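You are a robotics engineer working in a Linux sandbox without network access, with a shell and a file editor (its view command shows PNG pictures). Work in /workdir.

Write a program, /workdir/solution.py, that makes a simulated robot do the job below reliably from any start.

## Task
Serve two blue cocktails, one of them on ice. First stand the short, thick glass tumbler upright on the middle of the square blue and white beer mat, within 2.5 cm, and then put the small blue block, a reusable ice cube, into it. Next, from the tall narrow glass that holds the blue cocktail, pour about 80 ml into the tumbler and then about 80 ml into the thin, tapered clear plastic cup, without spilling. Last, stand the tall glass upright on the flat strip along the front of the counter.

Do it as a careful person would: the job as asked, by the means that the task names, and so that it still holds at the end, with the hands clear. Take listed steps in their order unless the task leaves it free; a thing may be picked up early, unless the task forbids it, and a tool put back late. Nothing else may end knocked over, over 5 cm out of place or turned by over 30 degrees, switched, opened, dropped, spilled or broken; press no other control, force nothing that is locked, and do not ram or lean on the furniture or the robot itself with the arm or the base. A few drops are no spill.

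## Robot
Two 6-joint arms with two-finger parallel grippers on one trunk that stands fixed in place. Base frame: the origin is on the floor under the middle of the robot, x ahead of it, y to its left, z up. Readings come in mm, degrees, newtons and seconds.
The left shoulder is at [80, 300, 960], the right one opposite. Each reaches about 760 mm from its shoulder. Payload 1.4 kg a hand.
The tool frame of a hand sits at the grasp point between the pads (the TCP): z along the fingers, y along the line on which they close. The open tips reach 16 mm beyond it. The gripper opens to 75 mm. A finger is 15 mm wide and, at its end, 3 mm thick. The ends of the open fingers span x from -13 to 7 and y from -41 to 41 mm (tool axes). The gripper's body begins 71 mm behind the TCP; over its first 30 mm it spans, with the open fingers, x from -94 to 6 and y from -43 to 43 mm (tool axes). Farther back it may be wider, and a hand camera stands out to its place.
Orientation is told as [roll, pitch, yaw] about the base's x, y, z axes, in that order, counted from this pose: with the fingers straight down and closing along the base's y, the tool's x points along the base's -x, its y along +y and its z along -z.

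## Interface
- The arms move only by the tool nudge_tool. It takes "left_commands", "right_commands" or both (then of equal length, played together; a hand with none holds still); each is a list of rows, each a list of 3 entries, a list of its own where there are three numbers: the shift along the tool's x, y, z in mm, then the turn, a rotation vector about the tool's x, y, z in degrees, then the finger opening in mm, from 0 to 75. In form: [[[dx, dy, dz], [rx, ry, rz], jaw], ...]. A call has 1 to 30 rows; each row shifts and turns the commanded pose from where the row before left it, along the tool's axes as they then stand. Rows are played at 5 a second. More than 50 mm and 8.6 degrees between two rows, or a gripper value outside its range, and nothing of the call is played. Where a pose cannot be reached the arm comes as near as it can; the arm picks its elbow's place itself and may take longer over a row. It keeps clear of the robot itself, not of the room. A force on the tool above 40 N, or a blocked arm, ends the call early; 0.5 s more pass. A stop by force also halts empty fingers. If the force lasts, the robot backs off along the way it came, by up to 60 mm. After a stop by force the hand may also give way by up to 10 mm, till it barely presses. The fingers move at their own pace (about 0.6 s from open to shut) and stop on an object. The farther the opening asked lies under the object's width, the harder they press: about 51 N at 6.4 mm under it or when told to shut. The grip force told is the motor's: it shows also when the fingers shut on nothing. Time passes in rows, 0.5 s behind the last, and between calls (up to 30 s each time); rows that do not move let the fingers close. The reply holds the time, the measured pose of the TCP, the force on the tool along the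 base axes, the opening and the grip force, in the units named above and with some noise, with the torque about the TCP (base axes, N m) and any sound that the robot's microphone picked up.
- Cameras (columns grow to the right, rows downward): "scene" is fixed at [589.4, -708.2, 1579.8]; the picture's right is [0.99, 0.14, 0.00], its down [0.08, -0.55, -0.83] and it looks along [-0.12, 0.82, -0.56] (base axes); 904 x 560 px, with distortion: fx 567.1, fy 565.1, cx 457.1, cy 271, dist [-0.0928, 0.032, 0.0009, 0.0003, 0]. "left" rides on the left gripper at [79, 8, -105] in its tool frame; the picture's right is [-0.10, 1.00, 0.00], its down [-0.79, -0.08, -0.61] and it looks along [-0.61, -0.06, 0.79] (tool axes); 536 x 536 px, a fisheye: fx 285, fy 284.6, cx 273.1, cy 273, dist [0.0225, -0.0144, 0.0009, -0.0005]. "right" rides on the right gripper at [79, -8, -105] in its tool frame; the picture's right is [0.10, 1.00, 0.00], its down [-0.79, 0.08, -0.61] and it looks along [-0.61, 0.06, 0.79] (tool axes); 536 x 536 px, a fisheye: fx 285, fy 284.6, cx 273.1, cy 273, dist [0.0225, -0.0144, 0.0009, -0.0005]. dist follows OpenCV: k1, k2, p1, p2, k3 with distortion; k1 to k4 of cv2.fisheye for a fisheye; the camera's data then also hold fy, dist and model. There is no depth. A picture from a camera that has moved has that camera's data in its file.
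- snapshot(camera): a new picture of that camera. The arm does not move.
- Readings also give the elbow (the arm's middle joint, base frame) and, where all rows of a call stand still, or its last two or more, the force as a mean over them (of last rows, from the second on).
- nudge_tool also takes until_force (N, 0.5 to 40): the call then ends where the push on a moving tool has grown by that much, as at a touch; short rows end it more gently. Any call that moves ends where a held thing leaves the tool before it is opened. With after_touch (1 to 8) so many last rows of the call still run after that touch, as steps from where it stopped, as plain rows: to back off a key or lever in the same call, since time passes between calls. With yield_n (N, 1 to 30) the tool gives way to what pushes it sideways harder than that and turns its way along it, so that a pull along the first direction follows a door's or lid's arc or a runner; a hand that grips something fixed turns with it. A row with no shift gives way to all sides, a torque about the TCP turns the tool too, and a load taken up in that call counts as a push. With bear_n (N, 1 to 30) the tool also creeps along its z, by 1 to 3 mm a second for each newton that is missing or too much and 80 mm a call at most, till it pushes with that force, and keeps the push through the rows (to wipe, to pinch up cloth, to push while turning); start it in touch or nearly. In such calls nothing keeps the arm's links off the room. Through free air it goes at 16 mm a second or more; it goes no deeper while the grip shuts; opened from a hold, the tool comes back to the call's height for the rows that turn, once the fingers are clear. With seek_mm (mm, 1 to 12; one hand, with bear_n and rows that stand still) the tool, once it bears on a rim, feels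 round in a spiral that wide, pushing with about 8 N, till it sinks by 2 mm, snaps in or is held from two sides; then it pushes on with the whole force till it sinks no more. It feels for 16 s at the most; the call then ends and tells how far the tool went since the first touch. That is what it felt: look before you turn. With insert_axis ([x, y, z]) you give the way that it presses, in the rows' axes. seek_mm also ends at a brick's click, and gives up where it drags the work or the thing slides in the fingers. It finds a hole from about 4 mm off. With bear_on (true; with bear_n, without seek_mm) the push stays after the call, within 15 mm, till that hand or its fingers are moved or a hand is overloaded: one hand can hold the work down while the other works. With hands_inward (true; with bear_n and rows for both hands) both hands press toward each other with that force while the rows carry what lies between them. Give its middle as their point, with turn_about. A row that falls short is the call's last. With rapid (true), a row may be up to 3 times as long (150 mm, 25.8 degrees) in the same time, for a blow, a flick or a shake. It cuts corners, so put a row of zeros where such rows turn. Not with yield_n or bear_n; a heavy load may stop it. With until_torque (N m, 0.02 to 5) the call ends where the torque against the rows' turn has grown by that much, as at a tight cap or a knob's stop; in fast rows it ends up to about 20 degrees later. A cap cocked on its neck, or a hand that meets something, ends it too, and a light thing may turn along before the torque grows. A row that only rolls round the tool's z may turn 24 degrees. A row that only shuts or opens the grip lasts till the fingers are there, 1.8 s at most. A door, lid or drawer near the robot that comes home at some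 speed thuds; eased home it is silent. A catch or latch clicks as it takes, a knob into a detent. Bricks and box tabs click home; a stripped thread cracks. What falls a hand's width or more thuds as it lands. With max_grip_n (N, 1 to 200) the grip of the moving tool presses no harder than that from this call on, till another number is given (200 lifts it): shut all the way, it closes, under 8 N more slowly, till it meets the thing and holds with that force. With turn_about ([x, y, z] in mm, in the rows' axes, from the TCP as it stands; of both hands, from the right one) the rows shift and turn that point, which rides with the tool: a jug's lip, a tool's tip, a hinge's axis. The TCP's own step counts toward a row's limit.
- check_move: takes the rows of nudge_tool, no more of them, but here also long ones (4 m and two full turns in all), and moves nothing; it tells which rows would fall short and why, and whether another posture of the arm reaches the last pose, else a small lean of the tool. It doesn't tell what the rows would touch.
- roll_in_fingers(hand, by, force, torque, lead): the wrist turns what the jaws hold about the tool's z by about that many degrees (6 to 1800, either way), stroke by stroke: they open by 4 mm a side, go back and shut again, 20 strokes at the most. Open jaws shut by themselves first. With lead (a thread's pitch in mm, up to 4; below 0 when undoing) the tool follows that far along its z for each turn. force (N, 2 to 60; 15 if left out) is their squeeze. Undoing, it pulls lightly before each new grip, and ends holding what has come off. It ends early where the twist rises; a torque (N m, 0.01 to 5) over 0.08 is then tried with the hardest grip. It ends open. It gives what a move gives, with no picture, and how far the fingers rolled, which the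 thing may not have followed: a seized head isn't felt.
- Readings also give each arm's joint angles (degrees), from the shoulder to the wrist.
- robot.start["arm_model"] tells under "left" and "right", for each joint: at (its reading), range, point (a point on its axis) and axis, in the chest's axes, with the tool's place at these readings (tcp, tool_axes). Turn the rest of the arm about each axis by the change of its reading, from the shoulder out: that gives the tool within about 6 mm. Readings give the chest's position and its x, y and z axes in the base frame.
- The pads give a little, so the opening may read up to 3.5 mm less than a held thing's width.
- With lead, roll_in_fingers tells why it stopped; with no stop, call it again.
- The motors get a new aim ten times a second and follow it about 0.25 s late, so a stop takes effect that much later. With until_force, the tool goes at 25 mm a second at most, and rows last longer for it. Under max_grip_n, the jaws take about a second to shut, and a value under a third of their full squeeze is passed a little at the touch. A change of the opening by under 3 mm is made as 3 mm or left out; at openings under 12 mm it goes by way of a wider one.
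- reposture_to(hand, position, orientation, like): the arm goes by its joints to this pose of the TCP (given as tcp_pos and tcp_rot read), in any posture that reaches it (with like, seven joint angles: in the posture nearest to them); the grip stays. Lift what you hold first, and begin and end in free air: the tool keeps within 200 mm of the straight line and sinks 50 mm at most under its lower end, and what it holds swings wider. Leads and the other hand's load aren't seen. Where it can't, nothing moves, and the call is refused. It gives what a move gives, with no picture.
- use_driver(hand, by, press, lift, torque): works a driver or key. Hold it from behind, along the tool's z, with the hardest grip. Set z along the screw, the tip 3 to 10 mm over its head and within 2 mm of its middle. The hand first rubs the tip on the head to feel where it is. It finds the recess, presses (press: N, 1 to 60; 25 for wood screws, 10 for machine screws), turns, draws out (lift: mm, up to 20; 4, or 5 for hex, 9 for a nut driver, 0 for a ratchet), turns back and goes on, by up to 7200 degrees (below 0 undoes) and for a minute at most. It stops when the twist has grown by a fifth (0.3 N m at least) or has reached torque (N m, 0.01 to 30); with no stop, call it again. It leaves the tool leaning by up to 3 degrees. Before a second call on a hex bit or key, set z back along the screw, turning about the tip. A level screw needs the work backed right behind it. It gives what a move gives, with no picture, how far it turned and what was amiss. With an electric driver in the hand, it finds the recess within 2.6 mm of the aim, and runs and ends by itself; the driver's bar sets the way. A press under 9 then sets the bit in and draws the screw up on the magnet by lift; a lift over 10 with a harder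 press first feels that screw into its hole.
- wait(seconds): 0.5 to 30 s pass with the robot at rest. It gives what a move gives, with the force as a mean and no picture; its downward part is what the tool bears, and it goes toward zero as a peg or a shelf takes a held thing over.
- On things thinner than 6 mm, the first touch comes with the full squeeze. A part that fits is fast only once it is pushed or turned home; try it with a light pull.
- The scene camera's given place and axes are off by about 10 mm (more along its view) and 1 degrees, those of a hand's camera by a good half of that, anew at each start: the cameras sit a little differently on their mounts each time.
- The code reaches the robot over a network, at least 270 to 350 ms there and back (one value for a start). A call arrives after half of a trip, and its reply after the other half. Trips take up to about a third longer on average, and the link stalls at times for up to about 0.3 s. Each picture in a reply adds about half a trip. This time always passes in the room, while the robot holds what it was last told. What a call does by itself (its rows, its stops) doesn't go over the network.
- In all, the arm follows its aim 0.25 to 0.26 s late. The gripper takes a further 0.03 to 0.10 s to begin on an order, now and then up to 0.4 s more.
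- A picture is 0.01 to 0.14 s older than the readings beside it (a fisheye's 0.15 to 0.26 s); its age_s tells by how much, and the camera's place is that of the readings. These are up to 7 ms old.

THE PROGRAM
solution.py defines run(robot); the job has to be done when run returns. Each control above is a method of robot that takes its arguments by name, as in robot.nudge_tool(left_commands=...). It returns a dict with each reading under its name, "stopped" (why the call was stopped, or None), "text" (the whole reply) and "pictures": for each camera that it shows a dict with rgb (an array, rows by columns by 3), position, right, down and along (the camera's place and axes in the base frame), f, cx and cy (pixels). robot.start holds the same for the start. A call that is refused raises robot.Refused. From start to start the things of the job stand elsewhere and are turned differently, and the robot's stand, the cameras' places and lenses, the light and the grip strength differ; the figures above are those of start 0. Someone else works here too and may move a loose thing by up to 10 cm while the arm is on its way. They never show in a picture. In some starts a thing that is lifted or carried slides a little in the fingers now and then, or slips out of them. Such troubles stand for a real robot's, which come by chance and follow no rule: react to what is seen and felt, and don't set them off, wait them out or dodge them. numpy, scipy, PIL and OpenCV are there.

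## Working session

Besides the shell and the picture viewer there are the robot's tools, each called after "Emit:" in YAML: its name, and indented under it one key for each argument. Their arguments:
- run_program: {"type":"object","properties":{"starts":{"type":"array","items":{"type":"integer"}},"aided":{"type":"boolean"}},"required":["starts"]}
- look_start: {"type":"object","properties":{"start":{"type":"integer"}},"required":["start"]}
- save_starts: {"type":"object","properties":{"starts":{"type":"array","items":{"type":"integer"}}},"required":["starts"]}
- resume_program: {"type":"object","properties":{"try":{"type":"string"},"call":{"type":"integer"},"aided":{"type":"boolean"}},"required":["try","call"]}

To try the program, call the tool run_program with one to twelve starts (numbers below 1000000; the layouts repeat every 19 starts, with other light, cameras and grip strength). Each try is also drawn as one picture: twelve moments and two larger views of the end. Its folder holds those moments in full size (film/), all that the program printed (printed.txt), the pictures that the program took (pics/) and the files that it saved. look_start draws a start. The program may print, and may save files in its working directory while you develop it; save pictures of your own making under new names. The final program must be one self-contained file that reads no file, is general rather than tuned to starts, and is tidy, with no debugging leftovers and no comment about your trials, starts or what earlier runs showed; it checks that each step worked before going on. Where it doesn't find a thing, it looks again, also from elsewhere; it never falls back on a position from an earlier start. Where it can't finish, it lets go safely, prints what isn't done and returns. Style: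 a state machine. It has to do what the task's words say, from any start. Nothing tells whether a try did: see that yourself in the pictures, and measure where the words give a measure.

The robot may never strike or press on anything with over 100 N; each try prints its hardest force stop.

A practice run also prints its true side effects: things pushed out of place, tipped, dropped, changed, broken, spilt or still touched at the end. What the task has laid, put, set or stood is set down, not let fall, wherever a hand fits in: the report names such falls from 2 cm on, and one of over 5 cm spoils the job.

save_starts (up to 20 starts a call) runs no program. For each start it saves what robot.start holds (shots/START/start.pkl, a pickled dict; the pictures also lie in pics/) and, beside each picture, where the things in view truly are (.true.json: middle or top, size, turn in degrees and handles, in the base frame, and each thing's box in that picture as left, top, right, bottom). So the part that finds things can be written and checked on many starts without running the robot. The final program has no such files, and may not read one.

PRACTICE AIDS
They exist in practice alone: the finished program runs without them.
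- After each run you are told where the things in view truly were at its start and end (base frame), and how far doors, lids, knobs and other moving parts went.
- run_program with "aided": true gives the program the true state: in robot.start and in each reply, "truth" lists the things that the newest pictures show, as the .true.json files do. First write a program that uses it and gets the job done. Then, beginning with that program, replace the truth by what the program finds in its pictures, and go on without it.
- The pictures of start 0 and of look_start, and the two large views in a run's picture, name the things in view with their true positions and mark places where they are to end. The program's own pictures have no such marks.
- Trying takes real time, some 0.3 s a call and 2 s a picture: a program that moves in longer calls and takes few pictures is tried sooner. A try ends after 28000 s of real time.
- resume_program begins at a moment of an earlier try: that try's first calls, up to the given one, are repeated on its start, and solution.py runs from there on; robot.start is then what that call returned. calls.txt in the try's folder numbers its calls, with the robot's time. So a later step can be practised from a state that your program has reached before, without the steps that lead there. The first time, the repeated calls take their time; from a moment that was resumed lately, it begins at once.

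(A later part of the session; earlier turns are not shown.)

```bash
cd /workdir && cat src/h_plan.py src/g_map.py
```

```text
# ---------------------------------------------------------------- planning

GLASS_PITCH, GLASS_GRIP = 75.0, 88.0   # the tool's pitch on the tall glass, and the height at which it takes it
WEDGE = 17.5                           # the pitch at which a finger's two edges slope alike
LIFT = 30.0
OPENINGS = {"tumbler": 36.0, "cube": 62.0, "glass": 75.0}


class Grasp(NamedTuple):
    merit: float
    hand: Hand
    pose: tuple
    ready: tuple   # the pose from which it is approached
    load: Load


class Pour(NamedTuple):
    """A way to tip the tall glass over a vessel."""
    target: str
    rim: np.ndarray    # the middle of its rim when this was planned
    direction: float   # the bearing in which the glass tips
    azimuth: float     # the fingers' bearing while it is upright
    back: float        # how far it is drawn in while it is upright, to spare the arm's reach

    def holds(self, world):
        return flat_distance(self.rim, world.top(self.target)) < 25

    def poses(self, world, load, tilts):
        """The tool's poses for some tilts. The lip stays short of the vessel's middle and clear of its rim."""
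        rim, ahead, angles = world.top(self.target), heading(self.direction), np.radians(tilts)
        forward = np.interp(tilts, [0, 42], [-75, -11])
        height = np.maximum(np.interp(tilts, [0, 42, 55, 70, 80], [195, 58, 44, 33, 28]),
                            COUNTER + 25 + GLASS.height * np.cos(angles) - rim[2])
        upright = load.upright(self.azimuth)
        lip = load.foot + GLASS.height * load.axes[:, 2] + GLASS.ring * ahead @ upright
        axes = Rotation.from_rotvec(angles[:, None] * np.cross(UP, ahead)).as_matrix() @ upright
        drawn_in = np.interp(tilts, [0, 30], [self.back, 0])[:, None] * heading(self.azimuth)
        return rim + forward[:, None] * ahead + height[:, None] * UP - drawn_in - axes @ lip, axes


def retreat(name, axes):
    """The way from a grasp to where the open fingers are well clear of the thing."""
    if name == "glass":
        return 10 * UP - 65 * np.cross(axes[..., 1], UP)
    return 60 * UP + 0 * axes[..., 1]


def grasp_poses(name, place, radial):
    """Positions, axes and pitches of the tool for the ways to take a thing, from about the bearing `radial`."""
    if name == "glass":
        azimuth, pitch = combinations(radial + np.arange(-60, 61, 7.5), [GLASS_PITCH])
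        return place[:3] + GLASS_GRIP * UP + 0 * heading(azimuth), attitude(azimuth, pitch), pitch
    if name == "tumbler":   # pinched by its wall
        azimuth, pitch, side = combinations(radial + np.arange(-60, 61, 12), (25, 35, 45, 52, 60), (-1, 1))
        depth, aside, reach = 2 + 22 * np.cos(np.radians(pitch)), 37.5 * side, 0.7
    else:                   # by its top, so that it can be lowered far into the tumbler
        azimuth, pitch = combinations(place[3] + np.arange(4) * 90, (17, 24, 30, 35, 40, 44, 48, 52, 56))
        depth, aside, reach = np.full(len(pitch), 10.0), 0 * pitch, 2.0
    ahead = np.minimum(reach * depth * np.tan(np.radians(pitch - WEDGE)), 12)
    tips = (place[:3] + (SHAPES[name].height - depth)[:, None] * UP + aside[:, None] * heading(azimuth + 90)
            + ahead[:, None] * heading(azimuth))
    axes = attitude(azimuth, pitch)
    return tips - 16 * axes[..., 2], axes, pitch


class Planner:
    """Chooses poses and ways that the arms can reach and that keep clear of everything on the map."""

    def __init__(self, world):
        self.world = world

    def clearance(self, hand, positions, axes, opening, load=None, ignore=()):
        middles, radii = hand.body(positions, axes, opening)
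        if load:
            middles = np.concatenate([middles, posed(load.hull(), positions, axes)], -2)
            radii = np.r_[radii, np.zeros(len(load.hull()))]
        return (np.minimum(self.world.gaps(middles, ignore), middles[..., 2] - self.world.floor()) - radii).min(-1)

    def comfort(self, hand, positions, axes, opening, load=None, ignore=(), standing=False):
        """How well the hand can take each pose: up to 10, and below 0 if it can't. A `standing` load is let be."""
        clearance = self.clearance(hand, positions, axes, opening, None if standing else load, ignore)
        return np.minimum(np.minimum(hand.ease(positions, axes, load) - 2, (clearance - 6) / 2), 10)

    def grasp(self, hands, name, onward):
        """The best grasp on a thing, or None. onward(hand, load) tells how comfortably the job can go on from it."""
        place, opening, best, known = self.world.places[name], OPENINGS[name], None, {}
        for hand in hands:
            positions, axes, pitches = grasp_poses(name, place, bearing(place[:3] - hand.arm.base))
            ready = positions + retreat(name, axes)
            comforts = np.min([self.comfort(hand, at, axes, opening, ignore=[name]) for at in (positions, ready)], 0)
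            for i in np.flatnonzero(comforts > 0):
                load = Load(name, (place[:3] - positions[i]) @ axes[i], axes[i].T @ turn([0, 0, place[3]]), pitches[i])
                kind = (hand.name, *np.round(load.foot))
                if kind not in known:
                    known[kind] = onward(hand, load)
                comfort = min(comforts[i], known[kind], hand.ease(positions[i] + LIFT * UP, axes[i], load) - 2)
                swing = np.linalg.norm(turn_vector(hand.aim[1].T @ axes[i]))
                merit = min(comfort, 6) + 0.2 * comfort - 0.2 * pitches[i] - 0.02 * swing
                if comfort > 0 and (best is None or merit > best.merit):
                    best = Grasp(merit, hand, (positions[i], axes[i]), (ready[i], axes[i]), load)
        return best

    def placing(self, hand, load, feet, ignore=()):
        """The best pose for standing a load with its foot at one of `feet`, and how comfortable that is."""
        which, swing = combinations(np.arange(len(feet)), np.arange(-70, 71, 7))
        feet, ignore = np.array(feet)[which.astype(int)], [load.name, *ignore]
        axes = load.upright(bearing(feet - hand.arm.base) + swing)
        positions, opening = feet - axes @ load.foot, OPENINGS[load.name]
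        comforts = np.min([self.comfort(hand, positions, axes, opening, load, ignore, standing=True),
                           self.comfort(hand, positions + LIFT * UP, axes, opening, load, ignore, standing=True),
                           self.comfort(hand, positions + retreat(load.name, axes), axes, opening, None, ignore)], 0)
        turning = np.abs((bearing(axes[..., 1]) - bearing(hand.aim[1][:, 1]) + 180) % 360 - 180)
        i = np.argmax(comforts - 0.02 * np.abs(swing) - 0.02 * turning
                      - 0.01 * np.linalg.norm(positions - hand.aim[0], axis=1))
        return (positions[i], axes[i]), comforts[i]

    def free_spots(self, name, xs, ys):
        """The places of a grid on the counter where a thing would stand well clear of the others and the mat."""
        spots = np.stack(combinations(xs, ys, [COUNTER]), 1)
        gaps = np.minimum(self.world.gaps(spots, [name]),
                          np.linalg.norm(spots - self.world.places["mat"][:3], axis=1) - MAT.radius + 20)
        return spots[gaps > SHAPES[name].radius + 45]

    def pour(self, hand, load, target):
        """The best way to pour into a vessel, and how comfortable that is."""
        rim, tilts, best = self.world.top(target), np.array([0, 15, 30, 42, 55, 70, 84]), None
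        radial, back = bearing(rim - hand.arm.base), np.clip(flat_distance(rim, hand.arm.base) - 510, 0, 130)
        for swing, aside in zip(*combinations(np.arange(-60, 61, 10), (-76, -68, -60, 60, 68, 76))):
            pour = Pour(target, rim, radial + swing + aside, radial + swing, back)
            positions, axes = pour.poses(self.world, load, tilts)
            comfort = hand.ease(positions, axes, load).min() - 2
            if comfort > 0:
                others = self.clearance(hand, positions, axes, 62, load, ["glass", target])
                comfort = min(comfort, 10, (others.min() - 6) / 2)
            merit = comfort - 0.02 * abs(swing) - 0.1 * abs(abs(aside) - 66)
            if best is None or (comfort > 0, merit) > (best[2] > 0, best[0]):
                best = merit, pour, comfort
        return best[1:]

    def above(self, hand, pose, by):
        """A pose some way above another, drawn in or out as far as the arm's reach demands."""
        shifts = np.array([0, -30, 30, -60, 60, -90, -120])
        positions = pose[0] + by * UP + shifts[:, None] * heading(bearing(pose[0] - hand.arm.base))
        comforts = self.comfort(hand, positions, np.tile(pose[1], (len(shifts), 1, 1)), hand.opening, hand.load)
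        return positions[np.argmax(np.minimum(comforts, 2))], pose[1]

    def sights(self, hand, positions, axes, name, place):
        """For many poses of a hand: the share of a thing's outline in its camera's sight, how far and how steeply."""
        shape, frame = SHAPES[name], turn([0, 0, place[3]])
        eyes = positions + axes @ hand.mount[0]
        points = posed(shape.outline((eyes[0] - place[:3]) @ frame)[0][::5], place[:3], frame)
        pixels, view = hand.pixels((points - positions[:, None]) @ axes), hand.blank
        seen = hand.masked(view, hand.opening, hand.load).sees(pixels) & view.sees(pixels + 0.1 * (pixels - view.middle))
        lines = points[:, None] + np.linspace(0.1, 0.9, 7)[:, None] * (eyes[:, None] - points)[:, :, None]
        seen &= self.world.gaps(lines, [name]).min(-1) > -6
        rays = eyes - place[:3] - shape.height * UP
        distances = np.linalg.norm(rays, axis=1)
        return seen.mean(1), distances, np.degrees(np.arcsin(rays[:, 2] / distances))

    def vantage(self, hand, name, place, near, count=1200):
        """A pose, `near` itself if that will do, from which the hand's camera shows a thing well, and its cost."""
        shape, draw = SHAPES[name], RANDOM.uniform
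        azimuth = bearing(place[:3] - hand.arm.base) + draw(-45, 45, count)
        if hand.load:   # the camera looks up from under the fingers, so a hand that is nearly level has to nod
            axes = hand.load.upright(azimuth) @ turn([0, max(hand.load.pitch - 55, 0), 0])
        else:
            axes = attitude(azimuth, draw(15, 65, count))
        steep = np.radians(draw(shape.lowest_view + 4, 65, count))[:, None]
        away = np.sin(steep) * UP - np.cos(steep) * heading(azimuth + draw(-40, 40, count))
        eyes = place[:3] + shape.height * UP + draw(150, shape.farthest_view - 40, count)[:, None] * away
        positions = eyes - axes @ hand.mount[0]
        positions, axes = np.concatenate([[near[0]], positions]), np.concatenate([[near[1]], axes])
        reached = hand.ease(positions, axes, hand.load) > 2
        if not reached.any():
            return None, np.inf
        positions, axes = positions[reached], axes[reached]
        travel = np.linalg.norm(positions - near[0], axis=1) / 120 + np.linalg.norm(axes - near[1], axis=(1, 2))
        comforts = self.comfort(hand, positions, axes, hand.opening, hand.load)
        shares, distances, slopes = self.sights(hand, positions, axes, name, place)
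        costs = (travel + np.maximum(distances - 220, 0) / 50 + np.maximum(shape.lowest_view + 12 - slopes, 0) / 6
                 + 7 * (1 - shares) - (comforts + 3 * (travel == 0)) / 4)
        costs[(comforts < 5 * (travel > 0)) | (shares < 0.65) | (slopes < shape.lowest_view)
              | (distances > shape.farthest_view - 30)] = np.inf
        i = np.argmin(costs)
        return (positions[i], axes[i]), costs[i]

    def route(self, hand, goal, count=150):
        """Poses that lead the hand to `goal` within its reach and with room to spare."""
        start, draw = hand.aim, RANDOM.uniform
        frames = blend([start, goal], np.array([0.0, 1.0]), np.linspace(0, 1, 101))[1]
        marks = np.linspace(0, 3, 31)
        mixing = np.stack([np.interp(marks, np.arange(4), corner) for corner in np.eye(4)], 1)
        best = -np.inf, None
        for boldness in (0.0, 0.5, 1.0, 1.0, 1.5):
            n = count if boldness else 1
            shares = np.stack([np.zeros(n), draw(0, 0.4, n), draw(0.6, 1, n), np.ones(n)], 1)
            corners = start[0] + shares[..., None] * (goal[0] - start[0])
            outward = unit((corners[:, 1:3] - hand.arm.base) * [1, 1, 0])
            corners[:, 1:3] += boldness * (draw(-10, 170, (n, 2, 1)) * UP + draw(-140, 60, (n, 2, 1)) * outward
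                                           + draw(-50, 50, (n, 2, 1)) * np.cross(UP, outward))
            shares[:, 1:3] = np.clip(shares[:, 1:3] + boldness * draw(-0.4, 0.4, (n, 2)), 0, 1)
            positions, axes = mixing @ corners, frames[np.rint(100 * shares @ mixing.T).astype(int)]
            eases = hand.ease(positions, axes, hand.load)
            lengths = np.linalg.norm(np.diff(corners, axis=1), axis=2).sum(1)
            reached = np.flatnonzero(eases.min(1) > min(1.5, eases[0, 0], max(eases[0, -1], -1)) - 0.5)
            if not len(reached):
                continue
            clearances = self.clearance(hand, positions[reached], axes[reached], hand.opening, hand.load)
            ends = [np.minimum(clearances[:, [k]], 30) + 0.25 * np.linalg.norm(positions[reached] - pose[0], axis=2)
                    for k, pose in ((0, start), (-1, goal))]
            shortfalls = (np.minimum(np.minimum(*ends), 30) - clearances).max(1)
            merits = -shortfalls - 0.015 * lengths[reached]
            k = np.argmax(merits)
            if merits[k] > best[0] and shortfalls[k] < 12:
                best = merits[k], [(positions[reached[k], j], axes[reached[k], j]) for j in (10, 20)]
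                if shortfalls[k] < 3:
                    break
        if best[1] is None:
            raise Setback(f"the {hand.name} hand has no free way")
        return [*best[1], goal]


# ---------------------------------------------------------------- where things stand

class SceneCamera:
    """The fixed camera. Its offsets are a shift and a turn in its own axes."""

    doubt = np.diag([8.0, 8.0, 16.0, 0.7, 0.7, 0.7]) ** 2
    noise = np.array([2.0, 6.0, 30.0])   # beyond a fit's own: in any direction, along the ray, and in tilt

    def __init__(self, robot):
        self.robot, self.offsets = robot, np.zeros(6)

    def look(self):
        view = View(self.robot.snapshot(camera="scene")["pictures"]["scene"])
        view.eye, view.stated = self, (view.position, view.axes)
        view.position, view.axes = self.camera(view, self.offsets)
        return view

    def camera(self, view, offsets):
        position, axes = view.stated
        return position + axes @ offsets[:3], axes @ turn(offsets[3:])

    def correct(self, offsets):
        self.offsets = offsets


class Map:
    """A Kalman filter over the things' places and the offsets of each camera or of the arm that bears it."""

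    def __init__(self, eyes):
        self.eyes, self.places = eyes, {}
        self.confirmed = set()   # the things that a hand's camera has seen, also those in a hand
        self.covariance = block_diag(*(eye.doubt for eye in eyes), np.eye(2 * len(SHAPES)))
        sizes = [len(eye.doubt) for eye in eyes] + [2] * len(SHAPES)
        self.slots = dict(zip([*eyes, *SHAPES], np.split(np.arange(sum(sizes)), np.cumsum(sizes)[:-1])))

    def put(self, name, place, doubt):
        """Notes a thing's new place, known to about `doubt`."""
        slot = self.slots[name]
        self.covariance[slot] = self.covariance[:, slot] = 0
        self.covariance[slot, slot] = doubt ** 2
        self.places[name] = np.array([place[0], place[1], COUNTER + SHAPES[name].foot, place[3]])

    def forget(self, name):
        self.confirmed.discard(name)
        self.places.pop(name, None)

    def doubt(self, name):
        slot = self.slots[name]
        return float(np.sqrt(self.covariance[slot, slot].max()))

    def loosen(self, eye, share):
        """Allows for an arm's offsets having changed with its posture or load."""
        self.covariance[np.ix_(self.slots[eye], self.slots[eye])] += share ** 2 * eye.doubt

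    def absorb(self, view, name, sighting):
        """Takes a sighting in and corrects the view's pose. Returns False for a sighting that can't be true."""
        eye, hub = view.eye, SHAPES[name].height * UP
        position, axes = view.position, view.axes
        own = np.r_[self.slots[eye], self.slots[name]]
        ray = unit(sighting.place[:3] + hub - position)
        noise = sighting.covariance + block_diag(
            eye.noise[0] ** 2 * np.eye(3) + eye.noise[1] ** 2 * np.outer(ray, ray), eye.noise[2] ** 2 * np.eye(2))

        def seeming(change):
            true_position, true_axes = eye.camera(view, eye.offsets + change[:-2])
            skew = axes @ true_axes.T
            top = self.places[name][:3] + np.r_[change[-2:], 0] + hub
            return np.r_[position + skew @ (top - true_position) - hub, turn_vector(skew)[:2]]

        before = dict(self.places), self.covariance.copy()
        for moved in (name not in self.places, True):
            if moved:
                self.put(name, sighting.place, 100.0)
            slope = np.zeros((5, len(self.covariance)))
            expected = seeming(np.zeros(len(own)))
            slope[:, own] = np.stack([(seeming(0.01 * e) - expected) / 0.01 for e in np.eye(len(own))], 1)
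            surprise = np.r_[sighting.place[:3], sighting.tilt] - expected
            spread = slope @ self.covariance @ slope.T + noise
            if surprise @ np.linalg.solve(spread, surprise) < (40 if moved else 18):
                break
        else:
            self.places, self.covariance = before
            return False
        gain = self.covariance @ slope.T @ np.linalg.inv(spread)
        self.apply(gain @ surprise)
        self.covariance -= gain @ spread @ gain.T
        view.position, view.axes = eye.camera(view, eye.offsets)
        self.places[name][3] = sighting.place[3] + turn_vector(view.axes @ axes.T)[2]
        return True

    def apply(self, change):
        for eye in self.eyes:
            eye.correct(eye.offsets + change[self.slots[eye]])
        for name, place in self.places.items():
            place[:2] += change[self.slots[name]]

    def top(self, name):
        return self.places[name][:3] + SHAPES[name].height * UP

    def floor(self):
        """The height above which it is safe to be anywhere, as a thing not yet seen may stand anywhere."""
        return COUNTER + max((shape.height for name, shape in SHAPES.items() if name not in self.confirmed), default=0)

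    def gaps(self, points, ignore=()):
        """Distance of points from the things that stand on the counter."""
        gaps = np.full(points.shape[:-1], np.inf)
        for name in self.places.keys() - {"mat", *ignore}:
            x, y, z = self.top(name)
            aside = np.hypot(points[..., 0] - x, points[..., 1] - y) - SHAPES[name].radius - min(self.doubt(name), 15)
            above = points[..., 2] - z
            gaps = np.minimum(gaps, np.where((aside > 0) & (above > 0), np.hypot(aside, above), np.maximum(aside, above)))
        return gaps
```

```bash
cd /workdir && cat src/c_shapes.py; cat dev/mk.sh; ls dev runs
```

```text
# ---------------------------------------------------------------- shapes and their outlines

class Shape:
    """A thing standing on the counter. Its place is (x, y, z of its foot, yaw)."""

    channel = "dark"
    line_width = 0.0      # width of the line that is traced; 0 for a step edge
    contrast = 0.1        # a response of this size counts as clearly seen
    radius = height = foot = weight = 0.0
    lowest_view = 20.0    # the least angle from above at which a hand's camera can measure it
    farthest_view = 460.0
    lifts = (-16, 0, 16)  # the seeming heights at which a hand's camera seeks it
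    yaws, yaw_play = (0.0,), 0.001
    slack = 2.0           # pixels by which a searched place may miss the line

    def outline(self, eye):
        """Points and tangents of the outline, in the thing's own axes, seen from `eye`."""
        raise NotImplementedError

    def hull(self):
        """Points on an upright cylinder around the thing, in its own axes."""
        angles, heights = combinations(np.arange(12) * 30.0, np.linspace(0, self.height, 2 + int(self.height / 40)))
        return self.radius * heading(angles) + heights[:, None] * UP

    def flank(self, view, foot):
        """Pixels from the middle of the traced line to its clear background."""
        return 0.5 * self.line_width / view.pixel_size(foot + self.height * UP) + 1.6 if self.line_width else 1.0

    def response(self, before, here, after):
        return here - (before + after) / 2 if self.line_width else before - after

    def clearness(self, before, here, after):
        strength = here - np.maximum(before, after) if self.line_width else before - after
        return np.clip(strength / self.contrast, 0, 1)

    def marks(self, view, pixels, normals, traced):
        """How surely the outline shows at each of its fitted pixels."""
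        return traced

    def measurable(self, view, places):
        """Whether a camera is near and high enough for measuring the thing at some places."""
        rays = view.position - places[..., :3] - self.height * UP
        steep = unit(rays)[..., 2] > np.sin(np.radians(self.lowest_view - 2))
        return steep & (np.linalg.norm(rays, axis=-1) < self.farthest_view) | (not view.fisheye)

    def reaches(self, view):
        """How far to look for the outline in each round of a fit, in pixels."""
        return (8, 5, 3, 2, 1.5) if view.fisheye else (3, 2, 1.5)

    def scores(self, view, places):
        return line_scores(view, self, places, self.slack)

    def candidates(self, view, region, heights, count=5):
        """The most promising and mutually distinct places in a region."""
        step = 1.6 * self.slack * view.pixel_size(at_height(region.mean(0), heights[0] + self.height))
        places = np.stack(combinations(*(np.arange(*span, step) for span in region.T), heights, self.yaws), 1)
        places = places[view.sees(view.project(places[:, :3] + self.height * UP)) & self.measurable(view, places)]
        if not len(places):
            return []
        scores, best = self.scores(view, places), []
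        for _ in range(count):
            best.append(places[np.argmax(scores)])
            scores[np.linalg.norm(places[:, :3] - best[-1][:3], axis=1) < 9] = -1
        return best


class Vessel(Shape):
    """A glass or cup, recognised by the dark ring of its rim."""

    def __init__(self, radius, height, ring, line_width, contrast, **traits):
        self.radius, self.height, self.ring = radius, height, ring
        self.line_width, self.contrast = line_width, contrast
        vars(self).update(traits)

    def outline(self, eye, count=72):
        angles = np.arange(count) * 360.0 / count
        return self.ring * heading(angles) + (self.height - 0.5) * UP, heading(angles + 90)


class Cup(Vessel):
    """The plastic cup. Its thin rim shows dark or bright, and it may stand in the bright collar of a carrier."""

    slack, lowest_view, farthest_view, lifts = 0.8, 22.0, 380.0, (-18, -9, 0, 9, 18)

    def __init__(self):
        super().__init__(radius=41.0, height=75.0, ring=41.0, line_width=1.2, contrast=0.05, foot=-5.0)
        self.collar = Vessel(radius=34.0, height=4.0, ring=33.5, line_width=4.0, contrast=0.05, channel="bright")

    def response(self, before, here, after):
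        return np.abs(here - (before + after) / 2)

    def clearness(self, before, here, after):
        strength = np.maximum(here - np.maximum(before, after), 0.7 * (np.minimum(before, after) - here))
        return np.clip(strength / self.contrast, 0, 1)

    def marks(self, view, pixels, normals, traced):
        """Only a thin dark line that lies right on the ring counts, and best so on an even ground."""
        steps = np.arange(-20, 21) / 4
        profile = profiles(view, self, pixels, normals, steps, np.arange(-3, 4))
        before, here, after = profile[:, 1:26], profile[:, 8:33], profile[:, 15:40]
        best = np.arange(len(pixels)), np.argmax(here - (before + after) / 2, 1)
        marks = (np.abs(best[1] - 12) <= 3) * np.clip((here - np.maximum(before, after))[best] / 0.02, 0, 1)
        return (0.12 + marks * np.where(np.abs(profile[:, 0] - profile[:, -1]) < 0.15, 1, 0.5)) * view.sees(pixels)

    def scores(self, view, places):
        return line_scores(view, self, places, self.slack) + 0.5 * line_scores(view, self.collar, places, 1.5)


class Mat(Shape):
    """The beer mat, recognised by its printed blue frame."""

    channel, line_width, contrast = "blue", 5.0, 0.12
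    radius, height, frame = 66.0, 2.0, 39.3
    yaws, yaw_play, slack = np.arange(8) * 11.25, 30.0, 3.5

    def outline(self, eye):
        out = heading(np.repeat(np.arange(4) * 90.0, 12))
        along = np.cross(UP, out)
        return self.frame * out + np.tile(np.linspace(-31, 31, 12), 4)[:, None] * along + self.height * UP, along


class Cube(Shape):
    """The ice cube, recognised by its blue silhouette."""

    channel, contrast = "not red", 0.12
    radius, height, half, rounding = 32.0, 45.0, 22.5, 2.3
    yaw_play, weight, lowest_view = 30.0, 0.8, 10.0

    def outline(self, eye):
        middle, core = self.half * UP, self.half - self.rounding
        points, tangents = [], []
        for i, j in itertools.combinations(range(3), 2):
            for a, b in itertools.product((-1, 1), repeat=2):
                first, second = a * np.eye(3)[i], b * np.eye(3)[j]
                facing = [(eye - middle) @ n > self.half for n in (first, second)]
                if facing[0] == facing[1]:
                    continue
                along, edge = np.cross(first, second), middle + core * (first + second)
                out = unit(np.cross(along, edge - eye))
                if out @ (first + second) < 0:
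                    along, out = -along, -out
                points.append(edge + self.rounding * out + np.linspace(-18, 18, 12)[:, None] * along)
                tangents.append(np.tile(-along, (12, 1)))
        return np.concatenate(points), np.concatenate(tangents)

    def candidates(self, view, region, heights, count=3):
        """Places under the blue patches that are nearest in size to the cube, each at several yaws."""
        blue = cv2.morphologyEx((view.channels["blue"] > 0.17) * view.usable, cv2.MORPH_OPEN, np.ones((7, 7)))
        _, _, stats, middles = cv2.connectedComponentsWithStats(blue)
        patches = []
        for area, ray in zip(stats[1:, 4], view.rays(middles[1:])):
            middle = view.position + ray * (heights.mean() + self.half - view.position[2]) / ray[2]
            misfit = abs(np.log(area * view.pixel_size(middle) ** 2 / 3000))
            if ray[2] < 0 and misfit < 1.2 and np.all((region[0] < middle[:2]) & (middle[:2] < region[1])):
                patches.append((misfit, *middle))
        return [np.array([x, y, z - self.half, yaw]) for _, x, y, z in sorted(patches)[:count] for yaw in (0, 30, 60)]

    def hull(self):
        return np.stack(combinations(*[np.linspace(-self.half, self.half, 3)] * 3), 1) + self.half * UP

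    def reaches(self, view):
        return (14, 8, 4, 2, 1.5) if view.fisheye else (5, 3, 2, 1.5)


TUMBLER = Vessel(radius=40.0, height=92.0, ring=38.8, line_width=2.8, contrast=0.15, weight=2.6)
TUMBLER_FLOOR = Vessel(radius=33.0, height=9.0, ring=32.3, line_width=2.0, contrast=0.15, lowest_view=5.0)
GLASS = Vessel(radius=32.0, height=150.0, ring=31.0, line_width=2.0, contrast=0.15, weight=5.2)
CUP, MAT, CUBE = Cup(), Mat(), Cube()
SHAPES = {"mat": MAT, "cube": CUBE, "glass": GLASS, "tumbler": TUMBLER, "cup": CUP}


def profiles(view, shape, pixels, normals, steps, spread=(-1, 0, 1)):
    """The picture across an outline at each of its pixels, averaged a little way along it."""
    path = pixels[:, None] + steps[None, :, None] * normals[:, None]
    return np.mean([sample(view.channels[shape.channel], path + k * across(normals)[:, None]) for k in spread], 0)


def trace(view, shape, pixels, normals, reach, flank):
    """For each outline point: the offset along its normal to the best line or edge, and how clear that is."""
    side = int(round(2 * flank))
    steps = np.arange(-int(2 * reach) - 2 * side - 1, int(2 * reach) + 2 * side + 2) / 2
    profile = profiles(view, shape, pixels, normals, steps)
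    triple, steps = (profile[:, :-2 * side], profile[:, side:-side], profile[:, 2 * side:]), steps[side:-side]
    response, clearness = shape.response(*triple), shape.clearness(*triple)
    merit = response * (0.3 + clearness) * (1 - 0.3 * (steps / (reach + 1)) ** 2)
    best = np.arange(len(pixels)), side + np.argmax(merit[:, side:-side], 1)
    near = np.abs(steps - steps[best[1], None]) <= side / 2 + 0.5
    mass = near * (np.maximum(response - 0.4 * response[best][:, None], 0) + 1e-9)
    return mass @ steps / mass.sum(1), clearness[best] * view.sees(pixels)


def solve(residuals, start, weights, spread, centre, scale):
    """Robust least squares; each unknown is also drawn to `centre`. Returns the unknowns and their covariance."""
    x = np.array(start, float)
    for _ in range(4):
        r = residuals(x)
        slope = np.stack([(residuals(x + 0.01 * e) - r) / 0.01 for e in np.eye(len(x))], 1)
        w = weights / (1 + (r / scale) ** 2) ** 2 / scale ** 2
        covariance = np.linalg.inv(slope.T @ (slope * w[:, None]) + np.diag(spread ** -2.0))
        x -= covariance @ (slope.T @ (w * r) + (x - centre) * spread ** -2.0)
    return x, covariance


class Sighting(NamedTuple):
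    place: np.ndarray        # x, y, z of the foot, yaw
    tilt: np.ndarray         # seeming tilt about x and y
    covariance: np.ndarray   # of x, y, z and the tilt
    score: float             # share of the visible outline that was found


def fit_outline(view, shape, pose_for, start, spread, reaches):
    """Fits the unknowns from which pose_for() makes a shape's foot and axes to the shape's outline in a picture.

    Returns them, their covariance and the share of the visible outline that was found.
    """
    x = start

    def pixels_for(local, x):
        return view.project(posed(local, *pose_for(x)))

    for reach in reaches:
        foot, axes = pose_for(x)
        local, tangents = shape.outline((view.position - foot) @ axes)
        pixels = pixels_for(local, x)
        normals = across(pixels_for(local + 0.1 * tangents, x) - pixels)
        offsets, weights = trace(view, shape, pixels, normals, reach, shape.flank(view, foot))
        targets = pixels + offsets[:, None] * normals

        def residuals(x):
            return dot(pixels_for(local, x) - targets, normals)

        x, covariance = solve(residuals, x, weights, spread, start, 0.5 + 0.3 * reach)
    marks = shape.marks(view, pixels_for(local, x), normals, weights * (np.abs(residuals(x)) < 1.0))
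    return x, covariance, float(marks.sum() / max(np.sum(view.sees(pixels)), 0.7 * len(pixels)))


def fit(view, shape, place):
    """Fits a standing shape to a picture. It may seem raised and tilted, as from a camera whose pose is off."""
    def pose_for(x):
        axes = turn([x[4], x[5], 0]) @ turn([0, 0, x[3]])
        return x[:3] + shape.height * (UP - axes[:, 2]), axes

    spread = np.array([50, 50, 20, shape.yaw_play, view.tilt_play, view.tilt_play], float)
    x, covariance, score = fit_outline(view, shape, pose_for, np.r_[place, 0.0, 0.0], spread, shape.reaches(view))
    return Sighting(x[:4], x[4:], np.delete(np.delete(covariance, 3, 0), 3, 1), score)


def line_maps(view, shape, flank, slack, window):
    """How clearly a line runs through each pixel of a window, for twelve directions."""
    (left, top), (right, bottom) = window
    image = view.channels[shape.channel][top:bottom, left:right]
    maps = []

    def shifted(picture, by):
        return cv2.warpAffine(picture, np.float32([[1, 0, by[0]], [0, 1, by[1]]]), picture.shape[::-1],
                              borderMode=cv2.BORDER_REPLICATE)

    for normal in heading(np.arange(12) * 15.0)[:, :2]:
        along = 1.3 * np.array([normal[1], -normal[0]])
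        smooth = (image + shifted(image, along) + shifted(image, -along)) / 3
        ridge = shape.clearness(shifted(smooth, -flank * normal), smooth, shifted(smooth, flank * normal))
        maps.append(np.max([shifted(ridge, k * normal) for k in np.linspace(-slack, slack, 2 * int(slack) + 3)], 0))
    return np.stack(maps) * view.usable[top:bottom, left:right]


def line_scores(view, shape, places, slack):
    """How much of a shape that is drawn in lines shows at each of many places."""
    local, tangents = (part[::2].astype(np.float32) for part in shape.outline(None))
    forward, left = (heading(places[:, 3:] + k).astype(np.float32) for k in (0, 90))
    pixels = view.project(places[:, None, :3].astype(np.float32) + local[:, :1] * forward + local[:, 1:2] * left
                          + local[:, 2:] * UP.astype(np.float32))
    along = np.roll(pixels, -1, 1) - np.roll(pixels, 1, 1)
    direction = np.rint(np.degrees(np.arctan2(along[..., 0], -along[..., 1])) / 15).astype(int) % 12
    index = np.clip(np.rint(pixels).astype(int), 0, view.size - 1)
    window = np.maximum(index.min((0, 1)) - 8, 0), np.minimum(index.max((0, 1)) + 8, view.size)
    maps = line_maps(view, shape, shape.flank(view, np.median(places, 0)[:3]), slack, window)
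    index -= window[0]
    return maps[direction, index[..., 1], index[..., 0]].mean(1)


def find(view, shape, region, lifts, leeway, expected=None):
    """Sightings of an upright shape within a region ((x, y) to (x, y)) or at an expected place, the best first.

    It is sought at the given `lifts` above its true height, and may turn out to seem `leeway` above or below it.
    """
    level = COUNTER + shape.foot
    places = shape.candidates(view, np.array(region, float), level + np.array(lifts, float))
    if expected is not None:
        places.append(expected)
    sightings = [fit(view, shape, place) for place in places]
    return sorted((s for s in sightings
                   if abs(s.place[2] - level) < leeway and np.hypot(*s.tilt) < 11 and shape.measurable(view, s.place)),
                  key=lambda s: 0.15 * abs(s.place[2] - level) / leeway - s.score)
#!/bin/bash
cd /workdir; cat src/*.py dev/devlog.py dev/$1.py > solution.py; python3 -m py_compile solution.py
dev:
base0.py
bundle.py
calls.py
cam.py
cdata.py
devlog.py
e1.py
e2.py
e3.py
e4.py
e5.py
e6.py
fake.py
fingerfit.py
fuzz.py
gdata.py
kin.py
mk.sh
mont.py
notes.sh
runv.py
show.py
showlev.py
showseat.py
tchain.py
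tcube.py
tcup.py
tcup2.py
tcup3.py
tcup4.py
tcup5.py
tcup6.py
tcup7.py
tcup8.py
tcupvol.py
tfit.py
tgap.py
thand.py
theld.py
tice.py
tlev.py
tlev2.py
tplan.py
tpose.py
tpre.py
tprof.py
truepose.py
tscan.py
tscene.py
tscore.py
tseat.py
tseat2.py
tseat3.py
tstiff.py
ttip.py
tunwrap.py
util.py

runs:
002_start0
003_start0
004_start0
007_start0
007_start12
007_start14
008_start0
008_start1
008_start17
008_start5
009_start0
009_start10
009_start11
009_start13
009_start15
009_start2
009_start3
009_start4
009_start6
009_start7
009_start8
009_start9
010_start8
011_start1
011_start12
011_start13
011_start14
011_start15
011_start16
011_start18
011_start2
011_start5
011_start6
011_start8
011_start9
012_start1003
012_start1017
012_start1029
012_start12
012_start15
012_start18
012_start6
012_start8
013_start2014
013_start2015
013_start2016
013_start2018
013_start2019
013_start2021
013_start2023
013_start2025
013_start2027
013_start2028
013_start2030
013_start2031
```

```bash
cd /workdir && cat dev/devlog.py dev/e6.py; cat dev/calls.py | head -30; cat dev/notes.sh
```

```text
import pickle, time as _time, traceback
LOG = []
np.set_printoptions(precision=1, suppress=True, linewidth=200)
NM = {'tumbler': 'tumbler', 'glass': 'tall glass', 'cup': 'plastic cup', 'mat': 'beer mat', 'cube': 'small block'}
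JOB = []
class Rec:
    def __init__(s, robot):
        s.r = robot; s.start = robot.start; s.Refused = robot.Refused; s.tag = ''; s.truth = {}; s.n = 0; s.t = 0; s.stack = []
        s.add('start', {}, robot.start)
    def add(s, name, kw, r):
        d = {k: (v if k != 'pictures' else {c: {a: b for a, b in pc.items() if a != 'rgb'} for c, pc in v.items()}) for k, v in r.items()}
        d['call'] = name; d['kw'] = kw; d['tag'] = '/'.join(s.stack); d['n'] = s.n; s.t = r.get('time', s.t)
        if JOB:
            d['hands'] = {h.name: dict(command=h.command, aim=h.aim, weight=h.weight, centre=h.centre, offsets=h.offsets.copy(), mount=h.mount, stated=h.stated_mount, trim=h.trim,
                                       load=h.load and tuple(h.load), opening=h.opening) for h in JOB[0].crew.hands}
            d['places'] = {k: v.copy() for k, v in JOB[0].world.places.items()}; d['scene'] = JOB[0].crew.scene.offsets.copy(); d['volume'] = JOB[0].volume
        for t in r.get('truth', []):
            o = s.truth.get(t['name'])
            if o and JOB and t['name'] in NM.values() and flat_distance(o['centre'], t['centre']) > 8 and not any(h.load and NM[h.load.name] == t['name'] for h in JOB[0].crew.hands):
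                say('  TRUTH moved', t['name'], np.array(o['centre']), '->', np.array(t['centre']))
            s.truth[t['name']] = t
        LOG.append(d)
    def __getattr__(s, name):
        def f(**kw):
            s.n += 1; r = getattr(s.r, name)(**kw); s.add(name, kw, r)
            if r.get('stopped'): say('STOPPED', r['stopped'])
            for k in r:
                if 'sound' in k or 'hear' in k: say(k, r[k])
            return r
        return f
def say(*a):
    print('#%d t%.0f' % (REC.n, REC.t), *a, file=NOTES, flush=True)
def wrap(cls, name, after=None, loud=False):
    f = getattr(cls, name)
    def g(self, *a, **k):
        REC.stack.append(name)
        if loud: say('==' if cls is Job else '--', name, *[x for x in a if isinstance(x, (str, float))])
        try:
            r = f(self, *a, **k)
        except Setback as e:
            if not getattr(e, 'told', 0): say('SETBACK', e); e.told = 1
            raise
        finally:
            REC.stack.pop()
        if after: after(self, r, *a, **k)
        return r
    setattr(cls, name, g)
def tru(name):
    t = REC.truth.get(NM[name])
    return np.array([t['centre'][0], t['centre'][1], t['foot_top_z'][0]]) if t else np.zeros(3)
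def a_absorb(w, r, view, name, s):
    if not r: return say('  REJECTED', name, s.place, s.tilt, s.score)
    say('  saw', getattr(view.eye, 'name', 'scene'), name, 'score %.2f' % s.score, 'z %.1f' % (s.place[2] - COUNTER - SHAPES[name].foot), 'tilt', s.tilt, 'd %.0f' % np.linalg.norm(view.position - s.place[:3]), 'map-true', (w.places[name][:3] - tru(name))[:2])
def a_spot(c, r, view, name, region, least, *a):
    if not r: say('  miss', getattr(view.eye, 'name', 'scene'), name, 'span %.0f' % np.ptp(np.array(region)[:, 0]))
def a_settle(h, r, *a, **k):
    say('  settled', h.name, 'at', h.aim[0].round(), 'err', *h.error(), 'trim', h.trim)
def a_pick(c, r, name, onward):
    say('  holds', name, c.hand.name, 'pitch', c.hand.load.pitch, 'az %.0f' % (bearing(c.hand.aim[1][:, 1]) - 90), 'width', c.hand.load.width, c.hand.width(), 'foot', c.hand.load.foot, 'offsets', c.hand.offsets)
def instrument(robot):
    global REC, NOTES
    NOTES = open('notes.txt', 'w'); REC = Rec(robot)
    for n in 'prepare survey take_tumbler place_tumbler take_cube lower_cube check_ice take_glass aim_pour gauge_glass tip_glass stand_glass finish recover give_up'.split(): wrap(Job, n, loud=True)
    wrap(Map, 'absorb', a_absorb); wrap(Crew, 'spot', a_spot); wrap(Hand, 'settle', a_settle); wrap(Crew, 'pick', a_pick, True)
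    for n in 'search inspect stand_at let_go'.split(): wrap(Crew, n, loud=True)
    wrap(Hand, 'calibrate', lambda h, r: say('  mount', h.name, r, h.mount[0] - h.stated_mount[0]))
    wrap(Hand, 'grip', lambda h, r, o: say('  grip', o, '->', r, 'err', *h.error()))
    for cls, n, f in EXTRA: wrap(cls, n, f)
    job = Job(REC); JOB.append(job)
    return job
EXTRA = [
    (Job, 'gauge_glass', lambda j, r, *a: say('  GAUGE', 'V %.1f' % j.volume, j.served, 'lag %.2f' % j.lag)),
    (CloseUp, 'volume', lambda c, r, *a: say('  level', r, 'bounds', a[2], 'expected', a[3])),
    (CloseUp, 'locate', lambda c, r, *a: say('  located %.2f' % r[1], 'shift', r[0].foot - a[0].foot, 'grip %.1f' % (-r[0].foot @ r[0].axes[:, 2]), 'lean', r[0].lean())),
    (Job, 'tip_glass', lambda j, r, *a: say('  TIP had %.2f' % j.crew.hand.load.tilt(j.tipped), 'plan', j.pour.direction - j.pour.azimuth, j.pour.azimuth)),
    (Job, 'room_for_fingers', lambda j, r, *a: say('  depth', r)),
    (Job, 'check_ice', lambda j, r, *a: say('  iced', j.iced)),
    (Crew, 'last_look', lambda c, r, n: say('  last look', n, r if r is None else (r - c.world.places[n])[:2])),
]
def _seat(f):
    def g(view, load):
        l, s = f(view, load); say('  seat', load.name, '%.2f' % s, 'shift', l.foot - load.foot, 'slid %.1f' % np.linalg.norm(l.foot - l.seat), 'lean', l.lean()); return l, s
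    return g
for _k in list(SEATS): SEATS[_k] = _seat(SEATS[_k])
def finish_log():
    pickle.dump(LOG, open('log.pkl', 'wb'))
    if JOB: say('END', JOB[0].served, JOB[0].volume)


def run(robot):
    job = instrument(robot); Job.SETBACKS = 4; Job.STEPS = 55
    try:
        job.run()
    except Exception:
        traceback.print_exc(); say(traceback.format_exc())
    finally:
        finish_log()
"""calls.py run from to: the readings of some calls"""
from util import *
m=module(); log=pickle.load(open('/workdir/runs/'+sys.argv[1]+'/log.pkl','rb')); np.set_printoptions(precision=1)
for r in log[int(sys.argv[2]):int(sys.argv[3])+1]:
    if r['call']=='snapshot': print(r['n'],'snap',r['kw']['camera'],[ (t['name'][:4],np.round(t['centre']).tolist()) for t in r.get('truth',[]) if t['name'] in sys.argv[4:]]); continue
    c=list(r['kw'])[0][:-9] if r['call']=='nudge_tool' else c; H=r['hands'][c]; p=np.array(r[c+'_tcp_pos'])
    print(r['n'],'t%.0f'%r['time'],r['tag'].split('/')[-1][:9],c[0],len(r['kw'].get(c+'_commands',[])),'pos',p,'cmd-pos',H['command'][0]-p,'F',np.array(r[c+'_contact_force']),'w',r[c+'_grip_width'],'g',r[c+'_gripper_force'],(r['stopped'] or '')[:40],[ (t['name'][:4],np.round(t['centre']).tolist()) for t in r.get('truth',[]) if t['name'] in sys.argv[4:]] or '')
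#!/bin/bash
# notes.sh pattern runs...
p=$1; shift
for r in "$@"; do echo "### $r"; sed 's/np.float64//g; s/\[ */[/g; s/  */ /g; s/\([0-9]\.[0-9][0-9]\)[0-9]*/\1/g' $r/notes.txt | grep -E "$p" | cut -c1-200; done
```

```bash
cd /workdir && for r in 2028 2030 2031; do echo == $r; grep -n -i -E "setback|slip|fell|fall|drop" runs/013_start$r/printed.txt runs/013_start$r/notes.txt 2>/dev/null | cut -c1-200 | head -8; done; ls runs/013_start2028
```

```text
== 2028
runs/013_start2028/printed.txt:1:Setback: the left hand was stopped: stopped in row 10 (left hand): the held thing left the tool; the commanded pose is now the measured one
runs/013_start2028/notes.txt:42:#34 t68 SETBACK the left hand was stopped: stopped in row 10 (left hand): the held thing left the tool; the commanded pose is now the measured one
== 2030
runs/013_start2030/printed.txt:1:Setback: the tumbler slipped out
runs/013_start2030/printed.txt:2:Setback: the left hand was stopped: left hand out of reach, approached as far as the arm can
runs/013_start2030/notes.txt:33:#28 t64 SETBACK the tumbler slipped out
runs/013_start2030/notes.txt:37:#32 t71 SETBACK the left hand was stopped: left hand out of reach, approached as far as the arm can
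== 2031
runs/013_start2031/printed.txt:1:Setback: the right hand was stopped: stopped in row 8 (right hand): the held thing left the tool; the commanded pose is now the measured one
runs/013_start2031/notes.txt:42:#35 t72 SETBACK the right hand was stopped: stopped in row 8 (right hand): the held thing left the tool; the commanded pose is now the measured one
calls.txt
film
film.png
log.pkl
notes.txt
pics
printed.txt
solution.py
```

```bash
cd /workdir/dev && python3 calls.py 013_start2028 26 42 tumbler | cut -c1-220; echo; python3 calls.py 013_start2031 27 42 tumbler | cut -c1-220; echo; python3 calls.py 013_start2030 22 40 tumbler | cut -c1-220
```

```text
26 t55 pick l 9 pos [597.  128.8 985.2] cmd-pos [-0.6  0.2 68.3] F [ 7.4 -3.3  1.4] w 36.0 g 0.0  [('tumb', [604.0, 99.0, 946.0])]
27 t56 settle l 4 pos [596.7 129.5 997.2] cmd-pos [-0.1 -0.8 -3.8] F [ 1.5 -0.3 -0.3] w 36.0 g 0.0  [('tumb', [604.0, 99.0, 946.0])]
28 t58 grip l 1 pos [597.8 128.8 999. ] cmd-pos [-1.2  0.3  7.2] F [ 5.5 -2.4  2.2] w 5.6 g 50.1  [('tumb', [604.0, 100.0, 946.0])]
29 t61 pick l 11 pos [ 595.5  130.9 1037.9] cmd-pos [  1.1  -1.8 -31.7] F [-4.8  1.9 -6.1] w 5.6 g 50.1  [('tumb', [602.0, 102.0, 984.0])]
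30 snap left [('tumb', [602.0, 102.0, 984.0])]
31 t63 settle l 4 pos [ 595.9  129.7 1033.1] cmd-pos [ 6.7 -3.2 23.1] F [-3.8  1.3 -3.5] w 5.6 g 50.0  [('tumb', [602.0, 101.0, 980.0])]
32 t64 settle l 4 pos [ 596.9  129.5 1025.6] cmd-pos [ 7.2 -4.6 20.3] F [-6.1  3.  -5.8] w 5.6 g 50.0  [('tumb', [602.0, 101.0, 972.0])]
33 t68 inspect l 16 pos [ 521.2   16.1 1061.1] cmd-pos [ 83.9 108.4 -20.5] F [-0.8  0.   0.7] w 0.0 g 38.5 stopped in row 10 (left hand): the held  [('tumb', [544.0, 49.0, 946.0])]
34 t68 inspect l 0 pos [ 526.8   12.2 1069.9] cmd-pos [-0.5 -1.  11.4] F [ 3.4 -0.7 -0.5] w 0.0 g 38.6  [('tumb', [544.0, 49.0, 946.0])]
35 t70 recover l 0 pos [ 526.9   12.2 1070. ] cmd-pos [-0.6 -1.  11.3] F [ 1.8 -1.6 -0.4] w 0.0 g 39.1  [('tumb', [544.0, 49.0, 946.0])]
36 t72 recover l 9 pos [ 519.8   17.1 1104.8] cmd-pos [  6.5  -5.9 -23.5] F [-5.3  2.9 -3.6] w 0.0 g 38.7  [('tumb', [544.0, 49.0, 946.0])]
37 t74 grip l 1 pos [ 519.8   16.9 1105.9] cmd-pos [ 0.9 -0.5 -4.9] F [-4.5  4.5 -3.9] w 36.0 g 0.1  [('tumb', [544.0, 49.0, 946.0])]
38 snap scene [('tumb', [544.0, 49.0, 946.0])]
39 snap left [('tumb', [544.0, 49.0, 946.0])]
40 snap scene [('tumb', [544.0, 49.0, 946.0])]
41 t78 grip l 1 pos [ 519.8   16.8 1106. ] cmd-pos [ 0.9 -0.4 -5. ] F [-4.3  3.  -4.2] w 36.0 g 0.1  [('tumb', [544.0, 49.0, 946.0])]
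42 t79 inspect l 5 pos [ 521.4   10.8 1059.6] cmd-pos [-0.7  5.6 41.4] F [ 5.9 -2.7  4.5] w 36.0 g 0.1  [('tumb', [544.0, 49.0, 946.0])]

27 t57 settle r 4 pos [479.   46.1 994.1] cmd-pos [0.5 0.4 2.5] F [4.5 4.8 1. ] w 35.9 g 0.1  [('tumb', [484.0, 73.0, 946.0])]
28 t59 settle r 4 pos [479.5  45.7 996.3] cmd-pos [-0.8  0.5  7.2] F [2.2 2.5 0.7] w 35.9 g 0.0  [('tumb', [484.0, 73.0, 946.0])]
29 t61 grip r 1 pos [479.4  46.1 996.6] cmd-pos [-0.2  0.5  9.4] F [ 1.5  2.4 -0.1] w 5.5 g 53.3  [('tumb', [482.0, 73.0, 946.0])]
30 t64 pick r 11 pos [ 478.3   44.  1035.7] cmd-pos [  0.9   2.6 -29.7] F [-5.6 -5.7 -7.5] w 5.5 g 53.2  [('tumb', [481.0, 71.0, 985.0])]
31 snap right [('tumb', [481.0, 71.0, 985.0])]
32 t66 settle r 4 pos [ 478.7   45.8 1032. ] cmd-pos [ 5.4  4.7 22.7] F [3.6 4.  0.9] w 5.5 g 53.2  [('tumb', [482.0, 72.0, 981.0])]
33 t68 settle r 4 pos [ 479.6   46.1 1023.3] cmd-pos [ 5.6  6.8 22. ] F [-4.9 -5.1 -5.8] w 5.5 g 53.6  [('tumb', [482.0, 72.0, 973.0])]
34 t71 inspect r 16 pos [ 424.7  -25.5 1067.1] cmd-pos [ 61.1  78.9 -27.4] F [-0.6 -0.1 -1. ] w 0.0 g 40.4 stopped in row 8 (right hand): the held  [('tumb', [448.0, -8.0, 947.0])]
35 t72 inspect r 0 pos [ 429.3  -21.1 1073.3] cmd-pos [ 1.1  0.6 11.1] F [-1.8 -1.4 -3.8] w 0.0 g 40.9  [('tumb', [448.0, -9.0, 946.0])]
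36 t73 recover r 0 pos [ 429.4  -21.2 1073.5] cmd-pos [ 1.   0.7 10.9] F [ 0.5  0.  -2.8] w 0.0 g 40.2  [('tumb', [448.0, -9.0, 946.0])]
37 t76 recover r 9 pos [ 423.5  -26.6 1107.6] cmd-pos [  6.9   6.1 -23.2] F [-2.6 -2.6 -3.8] w 0.0 g 40.8  [('tumb', [448.0, -9.0, 946.0])]
38 t77 grip r 1 pos [ 423.6  -26.  1109. ] cmd-pos [ 0.8  0.2 -1.9] F [-2.1 -2.7 -4.1] w 35.9 g 0.1  [('tumb', [448.0, -9.0, 946.0])]
39 snap scene [('tumb', [448.0, -9.0, 946.0])]
40 snap right [('tumb', [448.0, -9.0, 946.0])]
41 snap scene [('tumb', [448.0, -9.0, 946.0])]
42 t81 grip r 1 pos [ 423.7  -25.9 1109.1] cmd-pos [ 0.7  0.1 -2. ] F [-1.7 -3.1 -2.8] w 35.9 g 0.1  [('tumb', [448.0, -9.0, 946.0])]

22 t53 settle l 4 pos [ 588.3  179.8 1043.4] cmd-pos [-0.4  0.2 -1.3] F [ 2.1 -0.4  2.8] w 36.0 g 0.1  [('tumb', [602.0, 145.0, 946.0])]
23 snap left [('tumb', [602.0, 145.0, 946.0])]
24 t56 pick l 9 pos [588.5 179.1 975.4] cmd-pos [ 0.3 -0.4 64.3] F [ 4.3 -0.9  1.2] w 36.0 g 0.1  [('tumb', [602.0, 145.0, 946.0])]
25 t58 settle l 4 pos [588.4 179.4 975.8] cmd-pos [-0.3 -0.4  3.9] F [ 1.9 -0.7 -1.1] w 36.0 g 0.1  [('tumb', [602.0, 145.0, 946.0])]
26 t59 settle l 4 pos [587.7 180.  984.4] cmd-pos [-0.6 -0.1  1.9] F [ 1.2 -0.2 -1.7] w 36.0 g 0.0  [('tumb', [602.0, 145.0, 946.0])]
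27 t61 grip l 1 pos [588.6 178.4 986.3] cmd-pos [-2.4  2.2  6.2] F [ 1.5 -1.1  0.6] w 6.3 g 55.3  [('tumb', [600.0, 143.0, 947.0])]
28 t64 pick l 11 pos [ 585.6  179.9 1018.1] cmd-pos [  0.6   0.7 -25.6] F [-1.9  0.7 -4.8] w 2.1 g 55.1  [('tumb', [596.0, 148.0, 959.0])]
29 t65 recover l 0 pos [ 585.6  179.8 1018.2] cmd-pos [ 8.2 -0.9 24.2] F [-2.1  0.7 -4.5] w 2.1 g 55.3  [('tumb', [596.0, 148.0, 959.0])]
30 t68 recover l 10 pos [ 579.8  180.  1037.4] cmd-pos [14.  -1.1  5. ] F [-11.7   6.   -9.4] w 2.1 g 55.6  [('tumb', [585.0, 149.0, 977.0])]
31 t70 grip l 1 pos [ 577.5  181.2 1029.6] cmd-pos [10.4 -1.2 22.4] F [ 2.2 -1.9  1.1] w 36.0 g 0.0  [('tumb', [545.0, 159.0, 946.0])]
32 t71 grip l 0 pos [ 577.9  180.9 1029.1] cmd-pos [-0.4  0.3  0.5] F [ 7.2 -2.   3.6] w 36.0 g 0.1  [('tumb', [545.0, 159.0, 946.0])]
33 t72 recover l 0 pos [ 578.1  180.9 1029. ] cmd-pos [-0.6  0.3  0.6] F [ 1.7 -0.9  1.9] w 36.0 g 0.0  [('tumb', [545.0, 159.0, 946.0])]
34 snap scene [('tumb', [545.0, 159.0, 946.0])]
35 snap left [('tumb', [545.0, 159.0, 946.0])]
36 snap scene [('tumb', [545.0, 159.0, 946.0])]
37 t76 grip l 1 pos [ 578.   180.9 1029. ] cmd-pos [-0.5  0.3  0.6] F [ 1.5 -0.6  0.8] w 36.0 g 0.0  [('tumb', [545.0, 159.0, 946.0])]
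38 t78 inspect l 5 pos [ 556.5  126.8 1035.7] cmd-pos [21.  54.4 -6.1] F [-0.4  1.2 -1.3] w 36.0 g 0.1  [('tumb', [545.0, 159.0, 946.0])]
39 snap left [('tumb', [545.0, 159.0, 946.0])]
40 t80 pick l 4 pos [ 556.5  126.4 1036. ] cmd-pos [-0.6 -1.1  7. ] F [-1.2  0.8 -2.4] w 36.0 g 0.2  [('tumb', [545.0, 159.0, 946.0])]
```

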